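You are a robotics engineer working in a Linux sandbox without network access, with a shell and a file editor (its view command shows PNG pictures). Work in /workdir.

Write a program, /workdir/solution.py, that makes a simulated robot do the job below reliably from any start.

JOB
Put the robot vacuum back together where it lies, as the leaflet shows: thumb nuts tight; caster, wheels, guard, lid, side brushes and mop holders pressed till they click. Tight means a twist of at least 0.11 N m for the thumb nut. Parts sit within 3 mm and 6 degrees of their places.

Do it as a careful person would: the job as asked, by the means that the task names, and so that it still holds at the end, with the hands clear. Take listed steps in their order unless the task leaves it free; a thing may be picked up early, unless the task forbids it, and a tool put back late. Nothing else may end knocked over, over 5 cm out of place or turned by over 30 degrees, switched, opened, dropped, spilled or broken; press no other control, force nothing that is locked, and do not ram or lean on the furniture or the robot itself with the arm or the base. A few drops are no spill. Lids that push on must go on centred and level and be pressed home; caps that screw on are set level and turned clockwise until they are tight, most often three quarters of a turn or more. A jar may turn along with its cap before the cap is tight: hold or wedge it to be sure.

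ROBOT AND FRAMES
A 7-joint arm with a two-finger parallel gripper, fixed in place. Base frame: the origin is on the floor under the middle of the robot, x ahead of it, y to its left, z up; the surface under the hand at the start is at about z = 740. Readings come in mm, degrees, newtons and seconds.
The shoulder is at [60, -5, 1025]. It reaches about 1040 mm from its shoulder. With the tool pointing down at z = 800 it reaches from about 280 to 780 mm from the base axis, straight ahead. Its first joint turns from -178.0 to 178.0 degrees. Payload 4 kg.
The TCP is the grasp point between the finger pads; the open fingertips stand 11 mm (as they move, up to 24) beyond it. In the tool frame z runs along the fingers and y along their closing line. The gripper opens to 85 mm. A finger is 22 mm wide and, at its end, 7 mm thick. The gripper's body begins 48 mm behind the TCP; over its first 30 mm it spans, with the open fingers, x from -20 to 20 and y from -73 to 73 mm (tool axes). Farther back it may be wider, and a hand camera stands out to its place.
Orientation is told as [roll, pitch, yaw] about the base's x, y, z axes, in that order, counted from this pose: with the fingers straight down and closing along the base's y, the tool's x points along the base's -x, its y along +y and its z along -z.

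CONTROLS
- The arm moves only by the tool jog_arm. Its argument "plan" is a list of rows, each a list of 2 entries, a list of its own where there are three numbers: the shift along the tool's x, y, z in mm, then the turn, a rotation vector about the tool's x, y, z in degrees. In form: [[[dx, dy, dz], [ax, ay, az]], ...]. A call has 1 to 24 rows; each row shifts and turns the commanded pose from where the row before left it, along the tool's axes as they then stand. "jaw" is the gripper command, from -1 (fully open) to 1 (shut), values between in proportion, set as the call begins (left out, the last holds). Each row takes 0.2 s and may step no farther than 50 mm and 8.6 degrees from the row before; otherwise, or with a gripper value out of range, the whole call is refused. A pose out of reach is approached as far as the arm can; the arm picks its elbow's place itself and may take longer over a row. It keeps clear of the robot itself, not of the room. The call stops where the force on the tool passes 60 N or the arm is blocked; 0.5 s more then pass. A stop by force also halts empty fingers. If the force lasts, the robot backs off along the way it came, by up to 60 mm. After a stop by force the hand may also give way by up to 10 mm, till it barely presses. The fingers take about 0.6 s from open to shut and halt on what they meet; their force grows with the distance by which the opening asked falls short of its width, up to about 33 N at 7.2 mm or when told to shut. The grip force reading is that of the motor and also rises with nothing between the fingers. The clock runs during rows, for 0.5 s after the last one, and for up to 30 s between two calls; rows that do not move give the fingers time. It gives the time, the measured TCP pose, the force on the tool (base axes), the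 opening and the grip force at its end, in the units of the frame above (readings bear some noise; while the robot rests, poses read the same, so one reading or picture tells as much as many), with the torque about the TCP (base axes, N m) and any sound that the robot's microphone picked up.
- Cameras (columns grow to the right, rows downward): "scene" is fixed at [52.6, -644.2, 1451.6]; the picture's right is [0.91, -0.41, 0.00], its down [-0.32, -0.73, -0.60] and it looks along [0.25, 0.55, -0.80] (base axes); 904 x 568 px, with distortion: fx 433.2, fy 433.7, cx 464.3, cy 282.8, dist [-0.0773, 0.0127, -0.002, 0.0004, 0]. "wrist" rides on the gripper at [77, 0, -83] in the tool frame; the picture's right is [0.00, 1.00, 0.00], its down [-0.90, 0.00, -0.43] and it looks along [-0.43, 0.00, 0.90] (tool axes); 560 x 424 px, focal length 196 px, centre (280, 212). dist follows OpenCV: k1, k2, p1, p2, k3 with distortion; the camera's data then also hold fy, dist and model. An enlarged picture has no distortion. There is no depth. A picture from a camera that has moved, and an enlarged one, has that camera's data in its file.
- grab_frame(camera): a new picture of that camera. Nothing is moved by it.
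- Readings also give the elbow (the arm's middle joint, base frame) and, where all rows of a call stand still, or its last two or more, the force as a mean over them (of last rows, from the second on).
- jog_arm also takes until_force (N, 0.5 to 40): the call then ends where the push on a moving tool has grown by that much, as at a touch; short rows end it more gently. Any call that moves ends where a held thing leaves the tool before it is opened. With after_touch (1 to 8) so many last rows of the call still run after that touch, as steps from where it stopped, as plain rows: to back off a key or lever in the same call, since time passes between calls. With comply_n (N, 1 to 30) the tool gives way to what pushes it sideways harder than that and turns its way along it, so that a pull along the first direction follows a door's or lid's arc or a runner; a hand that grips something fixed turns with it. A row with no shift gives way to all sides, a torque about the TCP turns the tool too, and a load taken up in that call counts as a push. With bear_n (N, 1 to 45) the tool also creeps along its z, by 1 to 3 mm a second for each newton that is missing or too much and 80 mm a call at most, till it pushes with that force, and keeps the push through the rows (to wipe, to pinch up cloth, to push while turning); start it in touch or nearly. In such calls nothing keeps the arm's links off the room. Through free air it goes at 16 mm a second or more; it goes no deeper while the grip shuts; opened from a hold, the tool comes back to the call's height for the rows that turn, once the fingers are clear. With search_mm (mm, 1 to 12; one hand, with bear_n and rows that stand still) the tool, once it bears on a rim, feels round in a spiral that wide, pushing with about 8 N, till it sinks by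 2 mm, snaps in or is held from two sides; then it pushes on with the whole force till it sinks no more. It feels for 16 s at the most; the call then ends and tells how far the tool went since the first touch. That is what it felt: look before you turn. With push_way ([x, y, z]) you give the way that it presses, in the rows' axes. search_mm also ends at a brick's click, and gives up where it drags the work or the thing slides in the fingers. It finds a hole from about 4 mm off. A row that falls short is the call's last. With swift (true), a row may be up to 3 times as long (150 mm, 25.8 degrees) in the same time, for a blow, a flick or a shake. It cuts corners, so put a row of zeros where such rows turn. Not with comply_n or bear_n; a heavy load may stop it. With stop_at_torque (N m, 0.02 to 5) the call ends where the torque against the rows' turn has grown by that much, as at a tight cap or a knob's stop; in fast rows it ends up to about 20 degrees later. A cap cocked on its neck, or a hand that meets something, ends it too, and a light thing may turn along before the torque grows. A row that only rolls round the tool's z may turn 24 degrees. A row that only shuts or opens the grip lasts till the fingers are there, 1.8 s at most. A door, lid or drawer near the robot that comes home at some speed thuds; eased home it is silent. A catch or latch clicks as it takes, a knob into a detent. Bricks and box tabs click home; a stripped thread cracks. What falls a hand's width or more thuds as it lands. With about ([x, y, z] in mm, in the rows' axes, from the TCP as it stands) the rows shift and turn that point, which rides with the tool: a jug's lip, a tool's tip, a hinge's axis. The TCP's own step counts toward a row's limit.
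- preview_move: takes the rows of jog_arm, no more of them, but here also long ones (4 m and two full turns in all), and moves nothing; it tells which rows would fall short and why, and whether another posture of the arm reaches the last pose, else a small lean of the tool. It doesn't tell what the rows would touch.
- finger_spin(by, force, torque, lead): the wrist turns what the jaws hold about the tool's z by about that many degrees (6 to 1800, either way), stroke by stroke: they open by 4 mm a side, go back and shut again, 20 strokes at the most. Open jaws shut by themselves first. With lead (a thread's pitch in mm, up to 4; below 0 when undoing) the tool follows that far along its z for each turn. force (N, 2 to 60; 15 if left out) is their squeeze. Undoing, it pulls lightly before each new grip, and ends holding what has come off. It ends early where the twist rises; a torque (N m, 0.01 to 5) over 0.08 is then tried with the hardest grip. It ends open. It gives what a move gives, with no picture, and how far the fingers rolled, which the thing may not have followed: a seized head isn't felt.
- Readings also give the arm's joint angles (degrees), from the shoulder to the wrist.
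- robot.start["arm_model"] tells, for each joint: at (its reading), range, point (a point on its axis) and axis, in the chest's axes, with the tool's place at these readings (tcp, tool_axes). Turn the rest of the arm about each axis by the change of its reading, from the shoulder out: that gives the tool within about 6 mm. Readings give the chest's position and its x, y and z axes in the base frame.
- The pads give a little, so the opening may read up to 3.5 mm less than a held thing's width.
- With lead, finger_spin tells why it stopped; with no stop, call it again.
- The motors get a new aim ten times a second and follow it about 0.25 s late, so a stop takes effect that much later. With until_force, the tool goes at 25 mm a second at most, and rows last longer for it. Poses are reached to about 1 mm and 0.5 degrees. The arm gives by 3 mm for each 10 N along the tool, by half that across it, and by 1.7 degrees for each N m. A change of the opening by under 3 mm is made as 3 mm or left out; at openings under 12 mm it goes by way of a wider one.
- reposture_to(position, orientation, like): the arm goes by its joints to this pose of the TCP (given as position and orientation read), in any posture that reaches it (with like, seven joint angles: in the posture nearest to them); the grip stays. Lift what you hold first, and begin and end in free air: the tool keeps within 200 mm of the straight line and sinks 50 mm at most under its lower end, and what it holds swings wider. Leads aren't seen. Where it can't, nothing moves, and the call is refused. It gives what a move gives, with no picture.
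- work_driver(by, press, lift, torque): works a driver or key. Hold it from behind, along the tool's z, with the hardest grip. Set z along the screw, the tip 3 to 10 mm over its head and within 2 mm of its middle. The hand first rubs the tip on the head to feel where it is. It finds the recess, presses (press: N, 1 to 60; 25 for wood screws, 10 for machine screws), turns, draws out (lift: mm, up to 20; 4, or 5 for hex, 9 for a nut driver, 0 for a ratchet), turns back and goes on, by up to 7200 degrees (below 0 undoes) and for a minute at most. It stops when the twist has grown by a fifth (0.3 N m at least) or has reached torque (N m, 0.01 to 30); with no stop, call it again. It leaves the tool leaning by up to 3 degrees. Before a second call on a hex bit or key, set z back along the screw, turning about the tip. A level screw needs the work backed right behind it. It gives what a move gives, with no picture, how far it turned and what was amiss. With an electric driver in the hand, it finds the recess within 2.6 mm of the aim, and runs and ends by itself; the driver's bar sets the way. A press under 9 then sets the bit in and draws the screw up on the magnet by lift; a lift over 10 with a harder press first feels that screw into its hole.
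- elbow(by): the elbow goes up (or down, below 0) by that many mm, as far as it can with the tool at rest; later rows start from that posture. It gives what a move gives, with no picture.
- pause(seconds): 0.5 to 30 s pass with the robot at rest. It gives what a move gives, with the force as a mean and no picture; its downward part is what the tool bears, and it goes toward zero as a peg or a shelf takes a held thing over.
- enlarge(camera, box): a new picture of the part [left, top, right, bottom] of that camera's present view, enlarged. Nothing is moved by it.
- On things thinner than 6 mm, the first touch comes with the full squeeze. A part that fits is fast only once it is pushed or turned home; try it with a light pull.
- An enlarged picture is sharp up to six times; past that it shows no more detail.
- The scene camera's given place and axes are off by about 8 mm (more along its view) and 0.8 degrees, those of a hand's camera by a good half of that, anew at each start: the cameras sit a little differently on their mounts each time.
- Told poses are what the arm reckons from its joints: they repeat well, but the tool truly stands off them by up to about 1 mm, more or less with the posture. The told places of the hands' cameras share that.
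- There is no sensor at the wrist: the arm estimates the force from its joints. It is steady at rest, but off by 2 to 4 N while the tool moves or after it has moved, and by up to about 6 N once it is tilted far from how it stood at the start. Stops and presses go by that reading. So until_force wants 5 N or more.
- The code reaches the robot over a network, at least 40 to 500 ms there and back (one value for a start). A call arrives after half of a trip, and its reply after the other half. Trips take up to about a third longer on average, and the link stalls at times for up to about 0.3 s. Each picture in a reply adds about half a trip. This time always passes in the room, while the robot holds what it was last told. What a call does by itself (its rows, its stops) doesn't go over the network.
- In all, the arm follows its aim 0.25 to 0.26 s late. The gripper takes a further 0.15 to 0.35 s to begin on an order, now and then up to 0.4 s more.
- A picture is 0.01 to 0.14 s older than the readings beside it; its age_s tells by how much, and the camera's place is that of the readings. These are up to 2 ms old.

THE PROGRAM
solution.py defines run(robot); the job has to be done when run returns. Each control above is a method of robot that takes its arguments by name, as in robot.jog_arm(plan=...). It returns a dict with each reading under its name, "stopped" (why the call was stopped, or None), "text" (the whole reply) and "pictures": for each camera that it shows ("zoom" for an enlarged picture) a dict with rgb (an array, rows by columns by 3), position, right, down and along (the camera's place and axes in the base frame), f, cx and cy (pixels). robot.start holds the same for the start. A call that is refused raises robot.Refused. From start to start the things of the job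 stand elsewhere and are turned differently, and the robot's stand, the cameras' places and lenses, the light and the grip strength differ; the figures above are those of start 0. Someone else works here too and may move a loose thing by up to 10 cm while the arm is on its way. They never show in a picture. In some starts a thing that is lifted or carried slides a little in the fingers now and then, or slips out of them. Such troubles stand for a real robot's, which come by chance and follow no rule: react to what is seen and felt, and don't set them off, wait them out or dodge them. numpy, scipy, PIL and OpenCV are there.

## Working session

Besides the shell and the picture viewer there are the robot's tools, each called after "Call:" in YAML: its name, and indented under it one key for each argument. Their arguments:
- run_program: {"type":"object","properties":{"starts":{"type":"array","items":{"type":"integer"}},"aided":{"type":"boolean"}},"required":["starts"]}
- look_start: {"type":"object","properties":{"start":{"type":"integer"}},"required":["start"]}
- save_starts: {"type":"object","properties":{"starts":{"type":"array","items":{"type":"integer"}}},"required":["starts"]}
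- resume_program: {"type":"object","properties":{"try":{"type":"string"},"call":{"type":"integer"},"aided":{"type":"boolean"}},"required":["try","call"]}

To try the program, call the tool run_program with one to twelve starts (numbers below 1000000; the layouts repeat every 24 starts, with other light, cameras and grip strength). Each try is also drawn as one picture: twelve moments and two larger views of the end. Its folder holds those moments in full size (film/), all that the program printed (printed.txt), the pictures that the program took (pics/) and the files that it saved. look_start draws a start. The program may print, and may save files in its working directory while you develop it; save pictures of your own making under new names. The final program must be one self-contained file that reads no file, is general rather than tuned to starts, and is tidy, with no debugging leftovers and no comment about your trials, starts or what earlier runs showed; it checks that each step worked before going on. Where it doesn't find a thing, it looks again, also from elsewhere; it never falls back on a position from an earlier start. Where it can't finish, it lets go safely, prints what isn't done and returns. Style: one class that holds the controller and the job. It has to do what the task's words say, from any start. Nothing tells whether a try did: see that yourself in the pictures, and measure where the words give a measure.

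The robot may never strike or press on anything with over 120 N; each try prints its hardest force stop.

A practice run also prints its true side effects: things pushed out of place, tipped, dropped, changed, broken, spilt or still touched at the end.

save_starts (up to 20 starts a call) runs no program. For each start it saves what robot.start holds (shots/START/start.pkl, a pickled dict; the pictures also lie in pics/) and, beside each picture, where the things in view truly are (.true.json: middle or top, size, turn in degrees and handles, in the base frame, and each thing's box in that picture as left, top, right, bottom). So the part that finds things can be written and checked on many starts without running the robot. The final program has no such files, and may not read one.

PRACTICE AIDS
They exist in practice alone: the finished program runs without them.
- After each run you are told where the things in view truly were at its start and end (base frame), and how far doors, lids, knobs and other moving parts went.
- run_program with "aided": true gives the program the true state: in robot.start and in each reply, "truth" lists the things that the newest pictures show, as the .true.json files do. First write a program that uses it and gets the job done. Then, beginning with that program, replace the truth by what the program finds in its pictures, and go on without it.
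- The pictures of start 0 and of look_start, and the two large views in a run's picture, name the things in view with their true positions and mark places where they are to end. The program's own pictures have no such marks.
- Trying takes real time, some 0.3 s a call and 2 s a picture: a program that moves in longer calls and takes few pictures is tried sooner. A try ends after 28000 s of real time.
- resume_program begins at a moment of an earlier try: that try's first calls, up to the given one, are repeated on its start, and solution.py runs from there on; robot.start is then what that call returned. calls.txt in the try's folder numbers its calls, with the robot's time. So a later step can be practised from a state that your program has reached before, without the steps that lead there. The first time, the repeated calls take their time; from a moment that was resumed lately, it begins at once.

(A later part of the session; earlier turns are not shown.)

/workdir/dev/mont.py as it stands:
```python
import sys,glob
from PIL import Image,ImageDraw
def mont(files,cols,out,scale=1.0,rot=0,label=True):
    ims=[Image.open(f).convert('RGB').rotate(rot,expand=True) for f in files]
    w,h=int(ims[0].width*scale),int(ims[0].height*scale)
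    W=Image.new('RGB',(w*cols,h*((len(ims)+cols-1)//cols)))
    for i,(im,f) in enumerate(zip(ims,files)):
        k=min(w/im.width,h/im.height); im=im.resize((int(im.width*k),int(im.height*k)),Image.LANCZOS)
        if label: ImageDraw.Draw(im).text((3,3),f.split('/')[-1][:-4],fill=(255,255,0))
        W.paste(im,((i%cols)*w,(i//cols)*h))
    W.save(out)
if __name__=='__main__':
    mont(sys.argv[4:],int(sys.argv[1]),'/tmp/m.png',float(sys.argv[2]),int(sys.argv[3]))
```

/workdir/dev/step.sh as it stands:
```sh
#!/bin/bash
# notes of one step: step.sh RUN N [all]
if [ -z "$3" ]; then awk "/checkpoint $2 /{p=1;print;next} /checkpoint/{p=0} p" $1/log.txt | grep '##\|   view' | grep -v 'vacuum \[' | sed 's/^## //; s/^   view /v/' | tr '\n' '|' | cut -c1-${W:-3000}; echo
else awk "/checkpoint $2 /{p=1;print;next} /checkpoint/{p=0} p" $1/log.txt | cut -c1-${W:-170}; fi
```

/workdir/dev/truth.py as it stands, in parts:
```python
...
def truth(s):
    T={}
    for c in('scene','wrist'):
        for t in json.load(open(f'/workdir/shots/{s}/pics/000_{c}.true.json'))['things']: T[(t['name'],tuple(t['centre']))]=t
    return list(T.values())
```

View /tmp/m.png

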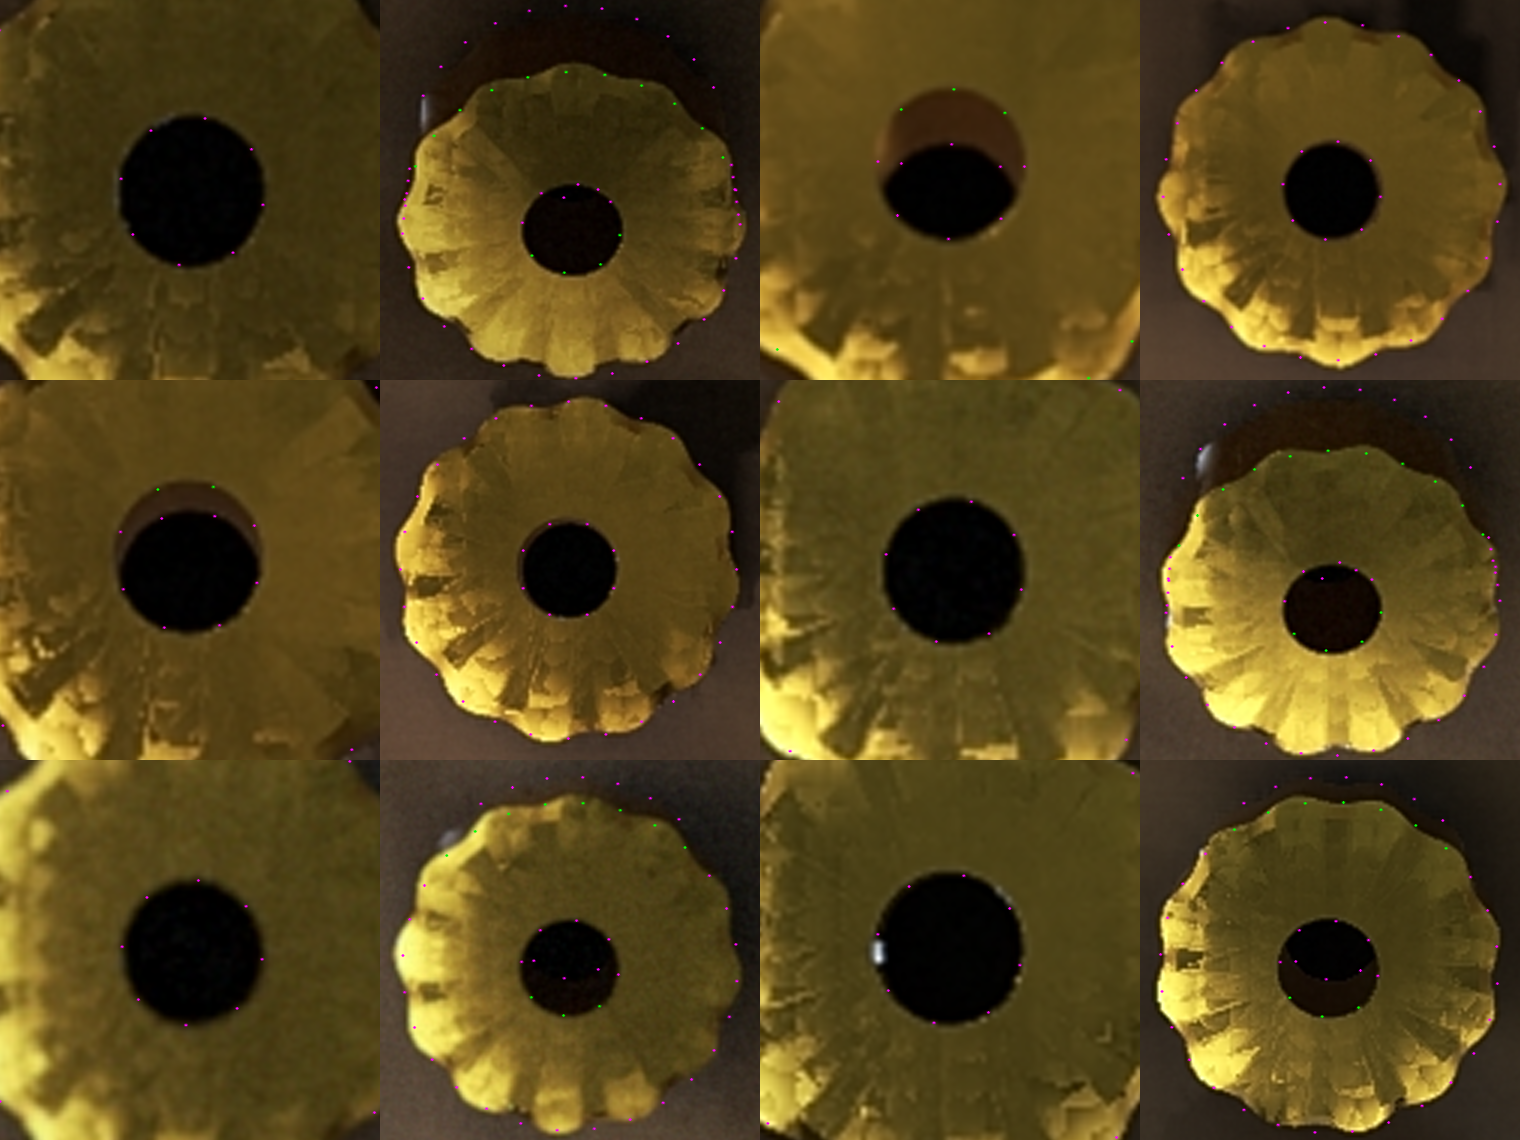

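```bash
cd /workdir; python3 - <<'E'
import re,glob,numpy as np
np.set_printoptions(suppress=True,precision=1,linewidth=200)
for f in sorted(glob.glob('runs/014_*/log.txt')):
    name=None;k=0;n=0
    for l in open(f):
        if l.startswith('## move'): mv=l.split('final')[1].strip()
        if l.startswith('## gripped'): name=' '.join(l.split()[2:4]);k=0;last='grip'
        elif l.startswith('## lowered') or l.startswith('## searched'): last='low'
        elif l.startswith('## hold'):
            d=np.array(re.search(r'\[(.*?)\]',l).group(1).split(),float); s=float(l.split()[-1]); n+=1
            if name not in('thumb nut',) and (np.abs(d[:3]).max()>1.3 or np.abs(d[3:]).max()>1.8): print(f[9:16],name,mv,k,last,d,s)
            k+=1; last='move'
    print(f,n)
E
```

```text
start1/ water cartridge True tilt 0 skew 0 1 move [-0.4 -0.   1.4  0.   1.8 -0.1] 0.97
start1/ ball caster False tilt 90 skew 0 1 move [ 0.5 -0.1  0.1  0.   1.8 -0.1] 0.97
start1/ roller guard True tilt 0 skew 0 0 grip [ 1.5 -0.  -0.3  0.  -0.2 -0.1] 0.78
start1/ foam filter True tilt 0 skew 0 0 grip [-0.1 -0.   3.   0.1 -2.1 -0.1] 0.5
start1/ foam filter True tilt 0 skew 0 1 move [-1.9  0.   3.   0.  -4.4 -0.1] 0.87
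start1/ foam filter True tilt 0 skew 0 2 move [ -5.6   0.1   9.5   0.  -17.8   0.1] 0.96
start1/ cassette lid True tilt 0 skew 0 0 grip [ 2.1  0.  -1.7  0.   0.1  0. ] 0.86
start1/ mop holder True tilt 0 skew 0 0 grip [ 1.5 -0.2  0.   0.  -0.2 -0. ] 0.91
runs/014_start1/log.txt 96
start17 water cartridge True tilt 0 skew 0 0 grip [ 1.5  0.6  0.4  0.2 -1.6 -0.2] 0.91
start17 water cartridge True tilt 0 skew 0 1 move [ 0.3  0.   0.7  0.1  3.2 -0.1] 0.98
start17 ball caster False tilt -90 skew 0 0 grip [ 0.2  0.5  0.1  0.1  2.2 -0.1] 1.0
start17 ball caster False tilt -90 skew 0 1 move [ 0.2  0.1  3.1  0.2 -1.5 -0.1] 0.99
start17 ball caster True tilt 0 skew 0 0 grip [ 1.6  0.6  0.1  0.1 -0.1  0.1] 0.94
start17 ball caster True tilt 0 skew 0 1 move [-0.7 -0.1  5.7  0.   1.1 -0. ] 0.83
start17 roller guard True tilt 0 skew 0 1 move [ 0.2 -0.1  4.2  0.2  0.2 -0.2] 0.8
start17 dust cassette True tilt 0 skew 0 0 grip [ 1.6  0.8  0.4  0.1 -0.   0. ] 0.89
start17 foam filter False tilt 15 skew 0 0 grip [ -2.7  -0.1   6.    0.  -19.7  -0.1] 0.92
start17 foam filter True tilt 0 skew 0 0 grip [-0.6  0.   2.3  0.  -1.6 -0.1] 0.56
start17 cassette lid True tilt 0 skew 0 0 grip [ 1.5  0.8  0.  -0.1 -0.2 -0.2] 0.91
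start17 side brush True tilt 0 skew 0 0 grip [ 1.4  0.6  0.1  0.  -0.1  0.1] 0.92
start17 drive wheel False tilt 75 skew 0 0 grip [0.  0.3 1.3 0.1 1.2 0.3] 0.78
start17 mop holder True tilt 0 skew 0 0 grip [ 1.6  0.7  0.1 -0.  -0.   0. ] 0.93
start17 mop holder True tilt 0 skew 0 0 grip [ 1.6  0.8  0.  -0.  -0.1  0. ] 0.93
start17 mop pad True tilt 0 skew 0 0 grip [ 1.2  0.6  0.8  0.1 -2.6  0. ] 0.77
start17 mop pad False tilt 60 skew 0 0 grip [1.3 0.7 1.2 0.1 2.2 0. ] 0.86
runs/014_start17/log.txt 74
start21 ball caster False tilt 90 skew 0 1 move [ 0.1  0.   0.3 -0.   1.9  0. ] 0.95
start21 roller guard True tilt 0 skew 0 9 low [ 0.3  0.1  0.1 -0.1  1.9  0. ] 0.79
start21 roller guard True tilt 0 skew 0 3 low [ 0.5  0.1  0.2 -0.1  3.   0. ] 0.79
runs/014_start21/log.txt 79
start4/ battery cover False tilt 60 skew 0 0 grip [-0.1 -0.4  1.6  0.2 -0.   0.1] 1.0
start4/ foam filter True tilt 0 skew 0 0 grip [-0.7  0.   2.4  0.1 -0.1 -0.1] 0.5
start4/ foam filter True tilt 0 skew 0 1 move [-1.9 -0.4  2.9 -0.1 -3.8 -0.2] 0.87
start4/ foam filter True tilt 0 skew 0 2 move [-2.2  0.2  4.   0.  -5.9  0.1] 0.86
start4/ side brush True tilt 0 skew 0 0 grip [-1.4 -0.8 -0.1 -0.   0.  -0.1] 0.87
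runs/014_start4/log.txt 92
start6/ water cartridge True tilt 0 skew 0 1 move [-1.   0.   1.5  0.  -1.4  0. ] 0.96
start6/ ball caster True tilt 0 skew 0 0 grip [-3.   0.5 -0.8  0.1 -3.5  0.2] 0.94
start6/ ball caster True tilt 0 skew 0 1 move [-0.5  0.1  2.   0.1  2.1 -0. ] 0.92
start6/ battery cover True tilt 0 skew 0 0 grip [-1.7  0.5 -0.1 -0.   0.2  0.2] 0.9
start6/ battery cover True tilt 0 skew 0 1 move [-0.1  0.1 -1.6  0.  -2.8 -0.1] 0.89
runs/014_start6/log.txt 45
start7/ ball caster False tilt 60 skew 0 0 grip [-1.6  0.1 -0.1  0.   0.2  0. ] 0.96
start7/ ball caster True tilt 0 skew 0 1 move [-0.9 -0.   1.9  0.1  0.7 -0.1] 0.96
start7/ battery cover True tilt 0 skew 0 0 grip [-1.9  0.1 -0.2  0.1 -1.  -0.3] 0.91
start7/ brush roller True tilt 0 skew 0 0 grip [ 0.2 -0.1  2.7 -0.1  0.8 -0.5] 0.87
runs/014_start7/log.txt 52
```

```bash
cd /workdir; bash dev/step.sh runs/014_start17 16 all | head -40; bash dev/step.sh runs/014_start17 12 all | head -40; grep lens runs/014_*/log.txt
```

```text
#### checkpoint 16 call 704
   t1390 [550.40 -327.40 933.00] lean 10 F [-1.10 -0.70 -0.50] w 85.20 0.00 j3 22 j7 12 err 1.3  {'stops so far': '1, the hardest at 61 N'}
   t1392 [549.90 -327.50 932.60] lean 10 F [-1.20 -1.90 -0.20] w 85.20 0.10 j3 1 j7 1 err 0.5  {'stops so far': '1, the hardest at 61 N'}
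   t1394 [549.40 -327.80 931.70] lean 10 F [-0.50 -0.80 0.20] w 85.20 0.00 j3 1 j7 1 err 0.6  {'stops so far': '1, the hardest at 61 N'}
   view 181
## located mop holder [600.78 -363.23 740.09] 1.00 2.00
   view 182
## move mop holder final True tilt 0 skew 0
   t1396 [600.60 -363.50 870.30] lean 0 F [-1.30 -0.40 0.00] w 85.20 0.10 j3 1 j7 4 err 0.5  {'stops so far': '1, the hardest at 61 N'}
   t1397 [600.80 -362.80 843.80] lean 0 F [-1.20 -0.30 -0.40] w 85.20 0.10 j3 1 j7 5 err 0.6  {'stops so far': '1, the hardest at 61 N'}
   view 183
## approach [-0.26 0.21 0.03 0.00 0.00 0.00] 0.84
   t1399 [601.50 -363.20 794.70] lean 0 F [-0.70 -0.90 0.20] w 36.40 0.00 j3 1 j7 4 err 1.1  {'stops so far': '1, the hardest at 61 N'}
   t1401 [600.60 -363.20 768.70] lean 0 F [-0.50 -1.20 0.60] w 36.40 0.10 j3 1 j7 4 err 0.4  {'stops so far': '1, the hardest at 61 N'}
   t1403 [600.70 -363.20 768.90] lean 0 F [-0.50 -1.20 0.70] w 23.60 34.10 j3 1 j7 4 err 0.3  {'stops so far': '1, the hardest at 61 N'}
## gripped mop holder 24 23.60 34.10 -0.29
   t1405 [600.30 -363.00 813.60] lean 0 F [-0.80 -0.80 -1.00] w 23.60 34.00 j3 1 j7 4 err 0.5  {'stops so far': '1, the hardest at 61 N'}
## hold [1.55 0.74 0.11 -0.02 -0.00 0.00] 0.93
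   view 184
   t1409 [424.40 17.90 910.30] lean 0 F [-0.60 -0.70 0.40] w 23.60 34.20 j3 -9 j7 -6 err 0.7  {'stops so far': '1, the hardest at 61 N'}
   t1410 [424.70 18.10 874.10] lean 0 F [-1.20 -1.20 0.80] w 23.60 34.20 j3 -10 j7 -8 err 0.4  {'stops so far': '1, the hardest at 61 N'}
## hold [0.04 -0.03 0.02 -0.00 -0.08 0.00] 0.93
   view 185
## vacuum [0.48 0.20 -0.09 0.00 -0.00 0.02] 0.83
   view 186
   t1411 [424.90 18.10 851.30] lean 0 F [-0.80 -0.80 0.70] w 23.60 34.30 j3 -10 j7 -9 err 0.4  {'stops so far': '1, the hardest at 61 N'}
## hold [0.01 0.03 -0.01 -0.01 -0.04 -0.00] 0.98
   view 187
## vacuum [0.19 0.12 -0.02 0.00 -0.00 0.03] 0.72
   view 188
   t1413 [425.60 18.40 847.00] lean 0 F [-0.20 -1.00 -0.20] w 23.60 34.60 j3 -10 j7 -9 err 0.6  {'stops so far': '1, the hardest at 61 N'}
   t1416 [425.80 17.90 841.50] lean 0 F [-0.70 -0.60 2.50] w 23.60 34.40 j3 -9 j7 -10 err 8.9 stopped in row 9: TOUCH {'stops so far': '1, the hardest at 61 N'}
## lowered 6.32 5 -2.50
   t1427 [425.80 17.90 838.90] lean 1 F [-0.10 -1.50 2.10] w 23.60 34.70 j3 -8 j7 -10 err 2.6 stopped in row 3: it sank and bears again, or is held from two sides {'the t
## searched 3.72 [0.1, 0.2, -2.2] it sank and bears again, or is held from t
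   t1429 [425.80 17.90 839.10] lean 1 F [0.20 -1.10 1.20] w 23.60 33.70 j3 -8 j7 -10 err 6.4 stopped in row 5: TOUCH {'stops so far': '1, the hardest at 61 N'}
## lowered 3.92
   t1430 [425.90 18.30 838.20] lean 1 F [-0.30 -0.30 0.00] w 33.60 0.00 j3 -8 j7 -10 err 1.0  {'stops so far': '1, the hardest at 61 N'}
   t1432 [425.80 18.20 888.40] lean 1 F [-1.00 0.50 -0.50] w 33.60 0.10 j3 -9 j7 -9 err 0.7  {'stops so far': '1, the hardest at 61 N'}
   t1433 [426.90 18.10 868.60] lean 0 F [-0.20 0.60 1.20] w 0.00 28.00 j3 -9 j7 -8 err 0.7  {'stops so far': '1, the hardest at 61 N'}
#### checkpoint 12 call 526
   t1106 [353.00 -489.10 929.90] lean 10 F [-1.10 0.20 0.30] w 84.80 0.10 j3 18 j7 10 err 2.4  
   t1108 [353.10 -490.70 931.60] lean 10 F [-1.10 0.20 0.50] w 84.80 0.10 j3 18 j7 10 err 0.6  
   view 134
## located side brush [376.36 -545.52 740.12] 1.00 1.78
   view 135
## move side brush final True tilt 0 skew 0
   t1110 [376.30 -546.60 870.70] lean 0 F [-0.70 -1.20 0.30] w 84.80 0.10 j3 20 j7 1 err 1.3  
   t1111 [376.00 -545.40 843.20] lean 0 F [-1.00 -0.60 0.50] w 84.80 0.00 j3 19 j7 1 err 0.8  
   view 136
## approach [-0.11 0.11 -0.00 -0.00 0.00 -0.21] 0.86
   t1113 [376.20 -545.30 794.70] lean 0 F [0.20 -0.10 0.30] w 38.40 0.00 j3 18 j7 2 err 0.3  
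   t1115 [376.10 -545.40 769.10] lean 0 F [0.00 -0.10 0.30] w 38.40 0.10 j3 18 j7 2 err 0.3  
   t1117 [376.20 -545.40 769.00] lean 0 F [0.20 0.00 0.30] w 25.60 34.60 j3 18 j7 2 err 0.2  
## gripped side brush 26 25.60 34.60 0.23
   t1118 [376.10 -544.90 813.80] lean 0 F [-1.00 0.00 -0.60] w 25.60 34.20 j3 19 j7 2 err 0.6  
## hold [0.93 0.59 0.08 0.02 -0.07 0.11] 0.95
   view 137
   t1122 [611.40 -161.80 873.80] lean 0 F [-0.70 -0.50 0.70] w 25.60 34.30 j3 8 j7 0 err 1.0  
   t1124 [608.30 31.20 874.60] lean 0 F [-1.00 -0.90 0.40] w 25.60 34.40 j3 3 j7 -1 err 1.5  
   t1125 [608.40 33.20 874.60] lean 0 F [-1.00 -1.10 0.20] w 25.60 34.00 j3 3 j7 -2 err 0.8  
## hold [0.11 0.13 0.00 -0.00 -0.03 0.05] 0.87
   view 138
## vacuum [0.31 -0.45 0.09 0.00 0.00 0.01] 0.97
   view 139
   t1126 [608.60 32.60 851.30] lean 0 F [-1.60 -0.10 0.20] w 25.60 34.00 j3 2 j7 -1 err 0.6  
## hold [0.09 0.03 0.01 -0.01 0.01 0.00] 0.91
   view 140
## vacuum [0.08 0.07 0.06 -0.00 -0.00 -0.03] 0.97
   view 141
   t1128 [608.00 32.30 847.50] lean 0 F [-1.30 -0.70 -0.10] w 25.60 34.00 j3 3 j7 -1 err 0.6  
   t1131 [609.20 31.60 836.40] lean 0 F [0.30 -1.10 1.70] w 25.60 34.20 j3 2 j7 -1 err 5.2 stopped in row 11: TOUCH 
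## lowered 1.11 5 -4
   t1133 [608.40 32.50 836.30] lean 0 F [-0.50 -0.70 0.40] w 35.60 0.10 j3 2 j7 -1 err 1.2  
   t1135 [608.00 32.20 886.50] lean 0 F [-1.20 -1.00 -0.90] w 35.60 0.10 j3 2 j7 -1 err 1.4  
   t1136 [608.40 32.10 868.10] lean 0 F [-0.80 -0.40 1.00] w 0.00 27.90 j3 2 j7 -1 err 1.4  
   t1141 [608.60 32.40 845.30] lean 0 F [-3.60 -1.10 4.30] w 0.00 25.00 j3 2 j7 -1 err 31.9 stopped in row 19: TOUCH {'heard': 'snap'}
## pushed -0.09 True
   t1142 [609.60 30.70 867.70] lean 0 F [-1.20 0.10 0.30] w 0.00 28.20 j3 2 j7 -1 err 1.1  
runs/014_start1/log.txt:## lens [-1.44 -0.64 5.54 -0.36 -0.16 -0.01] [579.72 19.89 808.98]
runs/014_start1/log.txt:## lens [-1.44 -1.38 8.30 -0.35 -0.16 -0.02] [579.69 19.89 806.12]
runs/014_start17/log.txt:## lens [-1.05 -2.76 -0.28 0.35 -0.24 -0.30] [512.76 -75.36 806.61]
runs/014_start17/log.txt:## lens [-1.05 -2.90 0.19 0.35 -0.24 -0.30] [512.74 -75.35 806.12]
runs/014_start21/log.txt:## lens [4.16 0.91 4.83 0.21 -0.32 -0.67] [388.63 -288.77 807.27]
runs/014_start21/log.txt:## lens [4.16 0.47 6.31 0.21 -0.32 -0.65] [388.58 -288.73 805.72]
runs/014_start4/log.txt:## lens [1.67 2.71 1.49 -0.03 0.10 0.01] [566.59 209.37 813.31]
runs/014_start4/log.txt:## lens [1.68 0.75 8.83 -0.03 0.10 0.01] [566.57 209.37 805.72]
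runs/014_start6/log.txt:## lens [-5.03 -0.97 -1.29 0.07 0.06 -0.01] [588.79 -73.32 800.42]
runs/014_start6/log.txt:## lens [-5.02 0.42 -6.49 0.07 0.06 -0.01] [588.79 -73.32 805.81]
runs/014_start7/log.txt:## lens [-1.05 -1.73 -6.83 -0.43 0.06 -0.30] [487.87 214.19 804.16]
runs/014_start7/log.txt:## lens [-1.05 -1.27 -8.52 -0.43 0.07 -0.33] [487.92 214.21 805.91]
```

```bash
cd /workdir; bash dev/step.sh runs/014_start7 2 all | head -24; bash dev/step.sh runs/014_start21 1 all | head -34; bash dev/step.sh runs/014_start4 6 all | head -22;  bash dev/step.sh runs/014_start1 15 all | head -22; cat dev/truth.py; ls shots
```

```text
#### checkpoint 2 call 208
   t387 [415.30 384.50 939.80] lean 10 F [1.20 -0.40 -0.40] w 84.80 0.00 j3 -20 j7 -11 err 0.6  
   t388 [415.80 385.40 939.50] lean 11 F [0.60 -0.10 -1.00] w 84.80 0.20 j3 -21 j7 -11 err 0.8  
   view 45
## located battery pack [454.10 430.17 739.93] 1.00 1.85
   view 46
## move battery pack final True tilt 0 skew 0
   t392 [454.20 430.40 870.50] lean 0 F [-0.10 -0.10 0.90] w 84.80 0.00 j3 -7 j7 -48 err 0.6  
   t394 [453.30 429.90 851.90] lean 0 F [-0.90 0.10 -0.20] w 85.20 0.00 j3 -7 j7 -48 err 1.1  
   view 47
## approach [-0.36 -0.54 0.01 0.00 -0.00 -0.36] 0.80
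   t396 [453.50 429.80 803.20] lean 0 F [-0.90 -1.10 0.20] w 50.00 0.10 j3 -6 j7 -49 err 0.5  
   t398 [453.80 430.10 780.60] lean 0 F [-0.40 0.20 5.50] w 50.40 1.00 j3 -6 j7 -49 err 3.1  
## TROUBLE battery pack the fingers met something
   t399 [453.20 429.60 827.70] lean 0 F [-1.20 -0.30 -0.20] w 50.00 0.00 j3 -6 j7 -48 err 0.6  
   t402 [414.30 385.70 939.50] lean 11 F [-1.30 0.90 -0.60] w 84.80 0.00 j3 -21 j7 -12 err 0.6  
   t403 [414.30 385.70 939.40] lean 11 F [-1.50 1.10 -0.40] w 84.80 0.10 j3 -21 j7 -12 err 0.5  
   view 48
## located battery pack [453.89 430.33 739.93] 1.00 1.89
   view 49
## move battery pack final True tilt 0 skew 0
   t407 [453.40 430.60 869.80] lean 0 F [0.40 2.00 -0.70] w 85.20 0.00 j3 -8 j7 -48 err 0.6  
   t408 [453.50 430.20 852.50] lean 0 F [0.00 0.30 -0.10] w 84.80 0.10 j3 -8 j7 -48 err 0.5  
   view 50
#### checkpoint 1 call 133
   t232 [578.10 -47.30 939.90] lean 11 F [-0.90 1.00 0.80] w 85.20 0.10 j3 -8 j7 -5 err 2.0  
   t234 [577.30 -45.40 939.10] lean 11 F [-0.60 0.00 0.50] w 85.20 0.00 j3 -8 j7 -4 err 0.4  
   view 27
## located ball caster [634.83 -29.70 754.77] 0.00 1.85
   view 28
## move ball caster final False tilt 90 skew 0
   t239 [635.90 -50.10 869.10] lean 0 F [-1.10 0.70 -0.30] w 85.20 0.00 j3 13 j7 -74 err 1.0  
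   t240 [636.10 -51.10 847.60] lean 0 F [-1.80 -0.30 -0.60] w 85.20 0.00 j3 12 j7 -74 err 0.6  
   view 29
## approach [-0.14 0.16 0.01 -0.00 -0.00 -0.17] 0.93
   t242 [636.60 -50.40 798.50] lean 0 F [-0.80 -0.40 0.20] w 42.00 0.10 j3 11 j7 -73 err 0.6  
   t245 [636.00 -50.40 772.30] lean 0 F [-0.90 -1.50 0.90] w 42.00 0.10 j3 11 j7 -73 err 0.2  
   t247 [636.20 -50.40 772.60] lean 0 F [-0.80 -1.40 0.80] w 30.00 35.20 j3 11 j7 -73 err 0.4  
## gripped ball caster 30 30.00 35.20 0.07
   t248 [635.90 -50.40 817.80] lean 0 F [-1.60 -0.20 -0.10] w 30.00 35.50 j3 12 j7 -74 err 0.6  
## hold [0.18 0.50 0.04 -0.00 -0.05 0.36] 0.90
   view 30
   t252 [485.30 -379.20 868.80] lean 0 F [-0.30 0.40 -1.20] w 30.00 35.20 j3 9 j7 -31 err 1.5  
   t256 [42.30 -561.80 869.60] lean 0 F [0.30 -0.40 -0.50] w 30.00 35.20 j3 7 j7 30 err 1.9  
   t257 [41.40 -561.50 816.80] lean 0 F [-0.60 -0.30 1.20] w 30.00 35.90 j3 7 j7 30 err 1.3  
## hold [0.11 0.01 0.29 -0.03 1.91 0.04] 0.95
   view 31
   t259 [41.20 -561.40 787.20] lean 2 F [-0.70 -1.70 1.10] w 30.00 35.50 j3 7 j7 31 err 0.8  
   t262 [40.80 -560.90 772.90] lean 2 F [-1.30 -1.60 1.20] w 30.00 35.70 j3 6 j7 30 err 6.0 stopped in row 14: TOUCH 
## set down 0.95
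   t264 [40.80 -561.00 772.90] lean 2 F [-1.60 -1.90 0.60] w 39.60 0.00 j3 6 j7 30 err 0.1  
   t266 [42.10 -561.40 823.00] lean 2 F [-1.30 -2.30 0.90] w 39.60 0.10 j3 6 j7 30 err 1.1  
   t268 [43.50 -499.50 939.40] lean 11 F [0.10 0.30 0.40] w 84.80 0.00 j3 14 j7 7 err 0.9  
   t269 [43.80 -499.30 938.70] lean 11 F [-0.20 0.10 0.60] w 84.80 0.00 j3 14 j7 7 err 1.3  
   view 32
## located ball caster [32.45 -540.30 754.77] -0.00 1.77
   view 33
## move ball caster final False tilt 60 skew 0
#### checkpoint 6 call 370
   t868 [316.70 448.50 937.70] lean 10 F [1.50 1.00 -0.40] w 85.10 0.10 j3 -17 j7 -9 err 0.6  
   t869 [316.90 448.50 937.70] lean 10 F [2.60 1.20 0.20] w 85.10 0.00 j3 -17 j7 -9 err 0.5  
   view 89
## located brush roller [345.37 500.55 739.71] 1.00 1.71
   view 90
## move brush roller final True tilt 0 skew 0
   t873 [345.20 501.60 869.60] lean 0 F [0.40 0.20 0.60] w 85.10 0.20 j3 -22 j7 17 err 1.1  
   t875 [345.30 501.50 870.40] lean 0 F [1.90 1.20 0.60] w 85.10 0.00 j3 -2 j7 28 err 0.9  
   t876 [345.40 500.20 845.20] lean 0 F [1.30 0.40 1.10] w 85.10 0.00 j3 -2 j7 28 err 0.5  
   view 91
## approach [-0.20 0.22 -0.02 0.00 0.00 -0.13] 0.87
   t878 [344.70 500.60 796.50] lean 0 F [1.10 1.60 2.10] w 38.30 0.00 j3 -2 j7 28 err 0.6  
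   t880 [345.80 501.60 784.30] lean 0 F [1.10 -0.90 3.00] w 38.30 0.10 j3 -2 j7 28 err 13.9 stopped in row 7: TOUCH 
## TROUBLE brush roller the fingers met something
   t882 [344.70 501.20 833.90] lean 0 F [2.20 0.60 -0.80] w 38.30 0.00 j3 -2 j7 27 err 1.4  
   t884 [315.00 447.80 937.70] lean 11 F [1.50 0.20 0.80] w 84.80 0.10 j3 4 j7 2 err 1.8  
   t886 [315.90 448.10 936.70] lean 11 F [0.40 -1.20 0.80] w 84.80 0.10 j3 4 j7 2 err 1.0  
## forget brush roller -0.44 0.45
   view 92
   t889 [305.10 373.00 937.10] lean 11 F [0.60 0.40 0.70] w 84.80 0.00 j3 4 j7 2 err 0.4  
   t890 [305.10 373.10 937.10] lean 11 F [0.50 0.30 0.60] w 84.80 0.10 j3 4 j7 2 err 0.5  
#### checkpoint 15 call 615
   t1306 [685.00 233.80 941.80] lean 10 F [1.50 0.30 0.00] w 85.30 0.10 j3 5 j7 3 err 0.9  
   t1308 [685.00 234.20 942.20] lean 10 F [0.10 -1.10 -1.10] w 85.30 0.20 j3 5 j7 2 err 0.5  
   view 160
## located drive wheel [710.62 258.50 758.23] 0.00 1.48
   view 161
## move drive wheel final False tilt 105 skew 0
   t1312 [735.30 255.00 869.80] lean 15 F [0.30 -0.60 0.20] w 85.30 0.00 j3 15 j7 -27 err 0.9  
   t1314 [736.10 255.00 844.90] lean 15 F [-1.40 -0.70 -0.40] w 85.30 0.10 j3 15 j7 -27 err 0.9  
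   view 162
## approach [0.04 -0.04 0.02 0.00 0.00 0.40] 0.87
   t1316 [740.20 255.40 796.10] lean 15 F [0.60 -0.40 1.60] w 72.40 0.10 j3 14 j7 -27 err 0.6  
   t1318 [748.40 254.20 796.20] lean 16 F [0.40 -0.70 2.60] w 62.90 1.20 j3 14 j7 -27 err 25.0 stopped in row 5: TOUCH 
## TROUBLE drive wheel the fingers met something
   t1319 [736.80 256.10 841.50] lean 15 F [-0.40 -1.50 -1.20] w 72.40 0.00 j3 14 j7 -27 err 4.2  
   t1321 [724.40 411.70 925.90] lean 20 F [-0.10 -0.90 0.00] w 85.30 0.10 j3 3 j7 1 err 3.6  
   t1323 [722.40 414.70 928.40] lean 20 F [0.20 -0.50 -0.10] w 85.30 0.10 j3 3 j7 1 err 2.2  
   view 163
## located drive wheel [777.69 482.17 758.23] 0.00 1.63
   view 164
## TROUBLE drive wheel the hand cannot get at it
   t1326 [711.90 407.60 976.60] lean 20 F [-1.60 -0.90 0.00] w 85.30 0.20 j3 3 j7 1 err 0.7  
import json,numpy as np
def truth(s):
    T={}
    for c in('scene','wrist'):
        for t in json.load(open(f'/workdir/shots/{s}/pics/000_{c}.true.json'))['things']: T[(t['name'],tuple(t['centre']))]=t
    return list(T.values())
0
1
10
11
12
13
14
15
16
17
18
19
2
20
21
22
23
24
25
26
3
30
4
5
6
7
8
9
```

```bash
cd /workdir; bash dev/step.sh runs/014_start21 1 all | sed -n 35,48p | cut -c1-400;  W=600 bash dev/step.sh runs/014_start21 1 all | grep -i 'reach\|joint' | head -3; python3 dev/mont.py 3 0.9 0 runs/014_start7/v04[67].jpg runs/014_start4/v09[12].jpg runs/014_start1/v16[12].jpg
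```

```text
   t273 [55.80 -561.30 869.60] lean 30 F [0.20 0.60 0.80] w 84.80 0.00 j3 12 j7 24 err 0.7  
   t274 [55.30 -583.50 844.70] lean 30 F [0.40 0.40 0.70] w 84.80 0.00 j3 12 j7 24 err 11.9  {'out of reach, approached as far as the arm can': 'row 1 (row 1: joint 6 at 
## TROUBLE ball caster the arm was stopped on its way
   t275 [56.90 -583.40 847.40] lean 30 F [0.30 0.20 0.70] w 84.80 0.00 j3 12 j7 24 err 45.9  {'out of reach, approached as far as the arm can': 'row 1 (row 1: joint 6 at 
   t278 [36.30 -481.60 895.90] lean 11 F [-1.90 -1.00 -0.40] w 84.80 0.10 j3 14 j7 10 err 47.1  
## TROUBLE ball caster the arm was stopped on its way
   t279 [36.70 -475.00 945.60] lean 11 F [-1.10 0.90 -1.10] w 84.80 0.00 j3 15 j7 8 err 0.4  
   t280 [43.90 -499.30 939.20] lean 10 F [-1.00 1.80 0.10] w 84.80 0.10 j3 15 j7 8 err 1.1  
   t281 [42.80 -498.60 939.50] lean 10 F [-1.00 1.70 0.00] w 84.80 0.00 j3 15 j7 8 err 0.5  
   view 34
## located ball caster [32.37 -540.57 754.77] -0.00 1.73
   view 35
## move ball caster final False tilt 60 skew 0
   t285 [56.80 -562.80 869.80] lean 30 F [1.00 -1.10 1.20] w 84.80 0.10 j3 12 j7 24 err 1.3  
   t274 [55.30 -583.50 844.70] lean 30 F [0.40 0.40 0.70] w 84.80 0.00 j3 12 j7 24 err 11.9  {'out of reach, approached as far as the arm can': 'row 1 (row 1: joint 6 at its end (1 is at the shoulder); short by 12.0 mm and 0.0 degrees)'}
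   t275 [56.90 -583.40 847.40] lean 30 F [0.30 0.20 0.70] w 84.80 0.00 j3 12 j7 24 err 45.9  {'out of reach, approached as far as the arm can': 'row 1 (row 1: joint 6 at its end (1 is at the shoulder); short by 5.0 mm and 0.0 degrees)'}
   t286 [55.00 -583.20 844.20] lean 30 F [0.80 0.60 -0.90] w 84.80 0.00 j3 13 j7 24 err 11.9  {'out of reach, approached as far as the arm can': 'row 1 (row 1: joint 6 at its end (1 is at the shoulder); short by 12.0 mm and 0.0 degrees)'}
```

View /tmp/m.png

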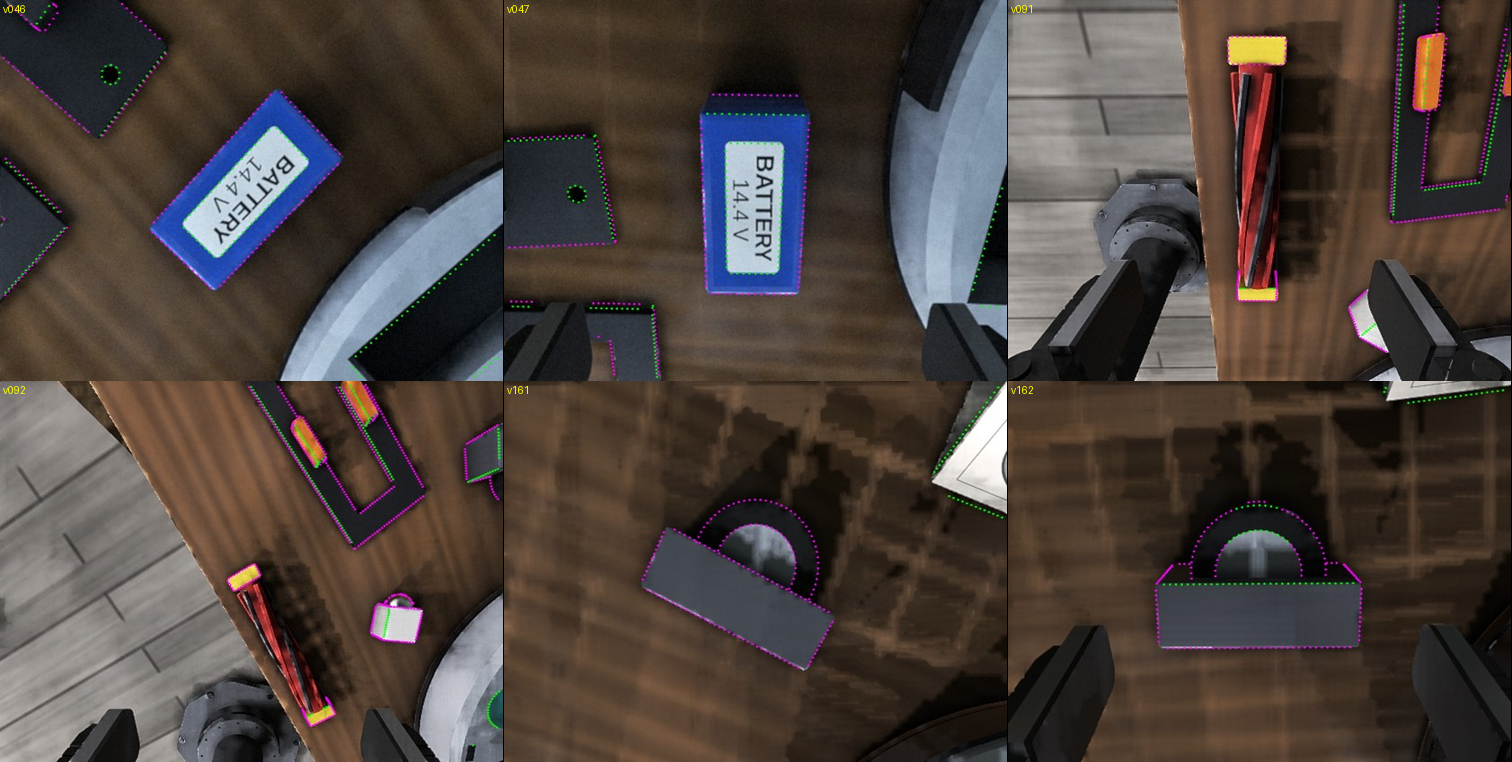

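```bash
cd /workdir/dev; python3 - <<'E'
from truth import *
import collections
T=truth(1)
for t in T: print({k:v for k,v in t.items() if k not in('box',)})
for s in range(24):
    T=truth(s); v=[t for t in T if t['name']=='robot vacuum']
    print(s,len(T),v and (v[0]['centre'],v[0].get('turn')), [ (t['name'][-6:],t['size']) for t in T if t['name'] in('drive wheel',)])
E
```

```text
{'name': 'robot vacuum', 'centre': [580.0, 20.0, 780.0], 'size': [330.0, 330.0, 80.0], 'yaw': -90.0, 'tilt': 0, 'foot_top_z': [740.0, 820.0]}
{'name': 'battery pack', 'centre': [559.0, 572.0, 755.0], 'size': [76.0, 38.0, 30.0], 'yaw': -107.0, 'tilt': 0, 'foot_top_z': [740.0, 770.0]}
{'name': 'battery cover', 'centre': [622.0, 421.0, 747.0], 'size': [126.0, 50.0, 15.0], 'yaw': -87.0, 'tilt': 0, 'foot_top_z': [740.0, 755.0]}
{'name': 'brush roller', 'centre': [405.0, 401.0, 754.0], 'size': [164.0, 28.0, 28.0], 'yaw': 82.0, 'tilt': 0, 'foot_top_z': [740.0, 767.0]}
{'name': 'water cartridge', 'centre': [424.0, -466.0, 756.0], 'size': [70.0, 26.0, 32.0], 'yaw': 0.0, 'tilt': 0, 'foot_top_z': [740.0, 772.0]}
{'name': 'dust cassette', 'centre': [435.0, -214.0, 760.0], 'size': [98.0, 56.0, 40.0], 'yaw': -95.0, 'tilt': 0, 'foot_top_z': [740.0, 780.0]}
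{'name': 'foam filter', 'centre': [525.0, -240.0, 746.0], 'size': [74.0, 42.0, 12.0], 'yaw': -1.0, 'tilt': 0, 'foot_top_z': [740.0, 752.0]}
{'name': 'pleated filter', 'centre': [424.0, -351.0, 747.0], 'size': [74.0, 42.0, 14.0], 'yaw': 105.0, 'tilt': 0, 'foot_top_z': [740.0, 754.0]}
{'name': 'mop pad', 'centre': [725.0, -217.0, 747.0], 'size': [58.0, 58.0, 14.0], 'yaw': -62.0, 'tilt': 0, 'foot_top_z': [740.0, 754.0]}
{'name': 'mop pad', 'centre': [816.0, -305.0, 747.0], 'size': [58.0, 58.0, 14.0], 'yaw': -77.0, 'tilt': 0, 'foot_top_z': [740.0, 754.0]}
{'name': 'thumb nut', 'centre': [866.0, 364.0, 746.0], 'size': [23.0, 23.0, 12.0], 'yaw': -133.0, 'tilt': 0, 'foot_top_z': [740.0, 752.0]}
{'name': 'thumb nut', 'centre': [482.0, 464.0, 746.0], 'size': [23.0, 23.0, 12.0], 'yaw': 66.0, 'tilt': 0, 'foot_top_z': [740.0, 752.0]}
{'name': 'ball caster', 'centre': [656.0, 282.0, 755.0], 'size': [30.0, 30.0, 41.0], 'yaw': -3.0, 'tilt': 90, 'foot_top_z': [740.0, 770.0]}
{'name': 'drive wheel', 'centre': [742.0, 255.0, 758.0], 'size': [36.0, 88.0, 62.0], 'yaw': -7.0, 'tilt': 90, 'foot_top_z': [740.0, 776.0]}
{'name': 'drive wheel', 'centre': [802.0, 462.0, 758.0], 'size': [36.0, 88.0, 62.0], 'yaw': -41.0, 'tilt': 90, 'foot_top_z': [740.0, 776.0]}
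{'name': 'roller guard', 'centre': [496.0, 318.0, 748.0], 'size': [186.0, 74.0, 16.0], 'yaw': -97.0, 'tilt': 0, 'foot_top_z': [740.0, 756.0]}
0 16 ([430.0, -80.0, 780.0], None) [(' wheel', [36.0, 88.0, 62.0]), (' wheel', [36.0, 88.0, 62.0])]
1 16 ([580.0, 20.0, 780.0], None) [(' wheel', [36.0, 88.0, 62.0]), (' wheel', [36.0, 88.0, 62.0])]
2 16 ([470.0, -28.0, 780.0], None) [(' wheel', [36.0, 88.0, 62.0]), (' wheel', [36.0, 88.0, 62.0])]
3 16 ([406.0, -36.0, 780.0], None) [(' wheel', [36.0, 88.0, 62.0]), (' wheel', [36.0, 88.0, 62.0])]
4 16 ([567.0, 210.0, 780.0], None) [(' wheel', [36.0, 88.0, 62.0]), (' wheel', [36.0, 88.0, 62.0])]
5 16 ([467.0, -77.0, 780.0], None) [(' wheel', [36.0, 88.0, 62.0]), (' wheel', [36.0, 88.0, 62.0])]
6 16 ([588.0, -74.0, 780.0], None) [(' wheel', [36.0, 88.0, 62.0]), (' wheel', [36.0, 88.0, 62.0])]
7 16 ([487.0, 215.0, 780.0], None) [(' wheel', [36.0, 88.0, 62.0]), (' wheel', [36.0, 88.0, 62.0])]
8 16 ([505.0, -71.0, 780.0], None) [(' wheel', [36.0, 88.0, 62.0]), (' wheel', [36.0, 88.0, 62.0])]
9 16 ([518.0, 175.0, 780.0], None) [(' wheel', [36.0, 88.0, 62.0]), (' wheel', [36.0, 88.0, 62.0])]
10 16 ([477.0, -176.0, 780.0], None) [(' wheel', [36.0, 88.0, 62.0]), (' wheel', [36.0, 88.0, 62.0])]
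11 16 ([421.0, -37.0, 780.0], None) [(' wheel', [36.0, 88.0, 62.0]), (' wheel', [36.0, 88.0, 62.0])]
12 16 ([430.0, -30.0, 780.0], None) [(' wheel', [36.0, 88.0, 62.0]), (' wheel', [36.0, 88.0, 62.0])]
13 16 ([561.0, -84.0, 780.0], None) [(' wheel', [36.0, 88.0, 62.0]), (' wheel', [36.0, 88.0, 62.0])]
14 16 ([396.0, -60.0, 780.0], None) [(' wheel', [36.0, 88.0, 62.0]), (' wheel', [36.0, 88.0, 62.0])]
15 16 ([530.0, -30.0, 780.0], None) [(' wheel', [36.0, 88.0, 62.0]), (' wheel', [36.0, 88.0, 62.0])]
16 16 ([524.0, 18.0, 780.0], None) [(' wheel', [36.0, 88.0, 62.0]), (' wheel', [36.0, 88.0, 62.0])]
17 16 ([514.0, -75.0, 780.0], None) [(' wheel', [36.0, 88.0, 62.0]), (' wheel', [36.0, 88.0, 62.0])]
18 16 ([405.0, -125.0, 780.0], None) [(' wheel', [36.0, 88.0, 62.0]), (' wheel', [36.0, 88.0, 62.0])]
19 16 ([530.0, 20.0, 780.0], None) [(' wheel', [36.0, 88.0, 62.0]), (' wheel', [36.0, 88.0, 62.0])]
20 16 ([467.0, -87.0, 780.0], None) [(' wheel', [36.0, 88.0, 62.0]), (' wheel', [36.0, 88.0, 62.0])]
21 16 ([389.0, -290.0, 780.0], None) [(' wheel', [36.0, 88.0, 62.0]), (' wheel', [36.0, 88.0, 62.0])]
22 16 ([430.0, 20.0, 780.0], None) [(' wheel', [36.0, 88.0, 62.0]), (' wheel', [36.0, 88.0, 62.0])]
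23 16 ([478.0, -84.0, 780.0], None) [(' wheel', [36.0, 88.0, 62.0]), (' wheel', [36.0, 88.0, 62.0])]
```

```bash
cd /workdir; python3 - <<'E'
import re,glob,collections
D=collections.defaultdict(list)
for f in sorted(glob.glob('runs/014_*/log.txt')):
    s=f[14:16].strip('/');cur=None
    for l in open(f):
        if l.startswith('## gripped'): name=' '.join(l.split()[2:4]);cur=[]; D[name].append((s,cur))
        elif l.startswith('## lowered'): cur.append('L%.1f'%float(l.split()[2]))
        elif l.startswith('## searched'): cur.append('S%.1f%s'%(float(l.split()[2]),re.search(r'\[.*?\]|None',l).group(0).replace(' ','')+('' if len(l.split(']')[-1].strip())>3 else '!')))
        elif l.startswith('## pushed'): cur.append('P%.1f'%float(l.split()[2]))
        elif 'snap' in l and cur is not None: cur.append('snap')
        elif l.startswith('## TROUBLE') and cur is not None: cur.append('T')
for k,v in D.items():
    if k=='thumb nut': continue
    print('==',k)
    for s,c in v:
        if c and c[0]!='T': print('   ',s,' '.join(c)[:200])
E
```

```text
== water cartridge
    1 L-17.8 P-0.4
    17 L-17.8 P0.0
    21 L-17.6 P0.2
    4 L-17.5 P-0.2
    6 L-19.6 P-0.4
    7 L-14.2 P-0.0
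== ball caster
    1 L-13.6 snap P-0.4
    17 L-18.9 snap P-0.1
    6 L-1.4 S-15.6[-2.9,-0.9,-14.4] L-15.6 snap P-0.2
    7 L-1.4 S-16.6[-4.5,1.4,-15.1] L-16.7 snap P-0.0 T T T T
== battery pack
    1 L-12.1 P-0.6
    17 L-14.9 P-0.0
    21 L-15.1 P-0.4
    4 L-13.0 P0.0
    6 L-2.4 S-13.1[-0.9,-0.6,-0.3] L-13.2 P-0.3
== battery cover
    1 L0.5 P-0.3
    17 L0.8 P0.3
    21 L0.6 P-0.1
    4 L14.2 S0.6[-0.2,-0.6,-13.0] L0.6 P-0.0
    6 L14.8 S1.3[0.2,0.1,0.0] L1.3 P-0.4
    7 L14.3 S0.4[-2.1,-0.5,-13.9] L0.4 P-0.1
== brush roller
    1 L-10.5 P-0.1
    17 L-10.1 P0.4
    21 L-11.2 P6.7
    4 L-10.4 P0.1
    7 L-7.2 S-30.3[-0.4,-1.3,-0.6]! L-30.3 T T
== roller guard
    1 L-2.4 snap P-1.2
    17 L-2.3 snap P0.7
    21 L4.9 S2.9[-2.5,0.9,-1.9]! L2.5 L4.8 S3.8[-1.0,-0.4,-0.9] L3.5 L5.3 S3.0[-2.4,-0.9,-2.2]! L2.8 T
    21 L4.7 S1.9[-0.8,-1.8,-2.4] L2.0 L4.8 S3.7[-0.3,-0.5,-1.0] L3.4 L5.0 S2.0[-1.1,-2.6,-2.8]! L1.8 T T
    21 L4.8 S1.8[-0.4,-1.4,-2.6]! L1.9 L4.9 S3.7[-0.4,-0.6,-1.4] L3.3 L5.1 S3.3[-3.9,-1.0,-1.7]! L3.5 T
    21 L5.1 S2.5[-2.0,-0.5,-2.2]! L2.6 L5.3 S2.6[-3.0,-0.9,-2.9]! L2.7 L5.0 S3.8[-1.7,2.0,-1.2]! L3.6 T
    4 L-2.2 S-2.9[-0.9,0.2,-0.7]! L-3.0 T T
== dust cassette
    1 L-20.1 P0.4
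    17 L-21.0 P0.5
    4 L-20.1 P0.3
== foam filter
    1 L-15.3 P-2.5
    17 L-4.2 P-2.1
    4 L-11.3 P-2.0
== pleated filter
    1 L-4.9 P-4.4
    17 L-4.9 P-3.6
    4 L0.5 S-5.8[-3.5,-1.3,-5.8] L-5.8 P-3.6
== cassette lid
    1 L-1.0 snap S-2.2[-0.1,0.3,-1.0] L-2.2 P-0.3
    17 L-1.8 snap P0.2
    4 L-1.1 S-1.4[-2.2,0.2,-0.2]! snap L-2.7 T T
== side brush
    1 L0.9 snap P-0.3
    1 L5.5 S1.3[0.3,0.8,0.0] L1.2 snap P-0.3 T T T T T T T T T
    17 L1.1 snap P-0.1
    17 L5.8 S1.7[0.6,-0.1,-0.1] L1.6 snap P-0.1
    4 L7.2 S6.3[3.7,2.3,-1.0]! L4.7 T
    4 L16.6 S16.3[-2.9,-0.7,-0.1]! snap L15.6 L14.8 S14.4[1.0,-4.0,-0.1]! L14.4 L14.4 S14.3[0.9,-4.3,0.0]! L14.2 T
    4 L14.9 S14.9[-2.8,-1.2,-0.1]! L14.9 L15.0 S14.9[1.2,-4.2,-0.2]! L14.8 L15.0 S15.0[1.6,-3.8,0.0]! L15.0 T
    4 L15.7 S15.3[1.4,-4.2,-0.6]! L15.0 L14.9 S14.9[-3.0,-1.2,0.0]! L14.9 L15.1 S14.9[1.5,-3.9,-0.1]! L15.0 T
    4 L15.3 S15.3[-2.4,-2.1,-0.1]! L15.2 L15.2 S15.0[1.5,-3.9,-0.1]! L14.9 L15.2 S15.0[0.7,-4.7,-0.1]! L14.9 T
== mop holder
    1 L6.8 S3.8[0.0,0.1,-2.7]! snap L-0.0 T
    1 L16.1 S16.1[0.1,-3.7,0.0]! L16.1 L17.4 S17.1[0.2,-4.2,0.1]! L17.1 L17.4 S17.3[0.3,-3.9,0.0]! L17.3 T
    1 L16.8 S16.5[0.1,-3.8,-0.1]! L16.4 L17.0 S17.1[0.7,-3.6,0.0]! L17.1 L17.2 S17.5[0.2,-3.7,0.0]! L17.5 T
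    1 L16.5 S16.3[-4.1,0.3,-0.1]! L16.4 L17.4 S17.3[0.7,-3.9,0.1]! L17.4 L17.4 S17.4[1.2,-3.7,0.1]! L17.5 T
    1 L15.9 S15.9[-0.5,-3.7,0.0]! L16.1 L17.1 S17.4[-0.2,-3.9,0.0]! L17.4 L17.1 S17.0[0.0,-3.9,0.0]! L17.2 T
    17 L6.3 S3.7[0.1,0.2,-2.2] L3.9 snap P-0.6
    17 L5.0 snap P-0.5
== drive wheel
    17 L-29.4 snap P-0.0
    17 L-29.4 snap P-0.7
== mop pad
    17 L3.8 P-0.5
    17 L3.9 P-0.6
```

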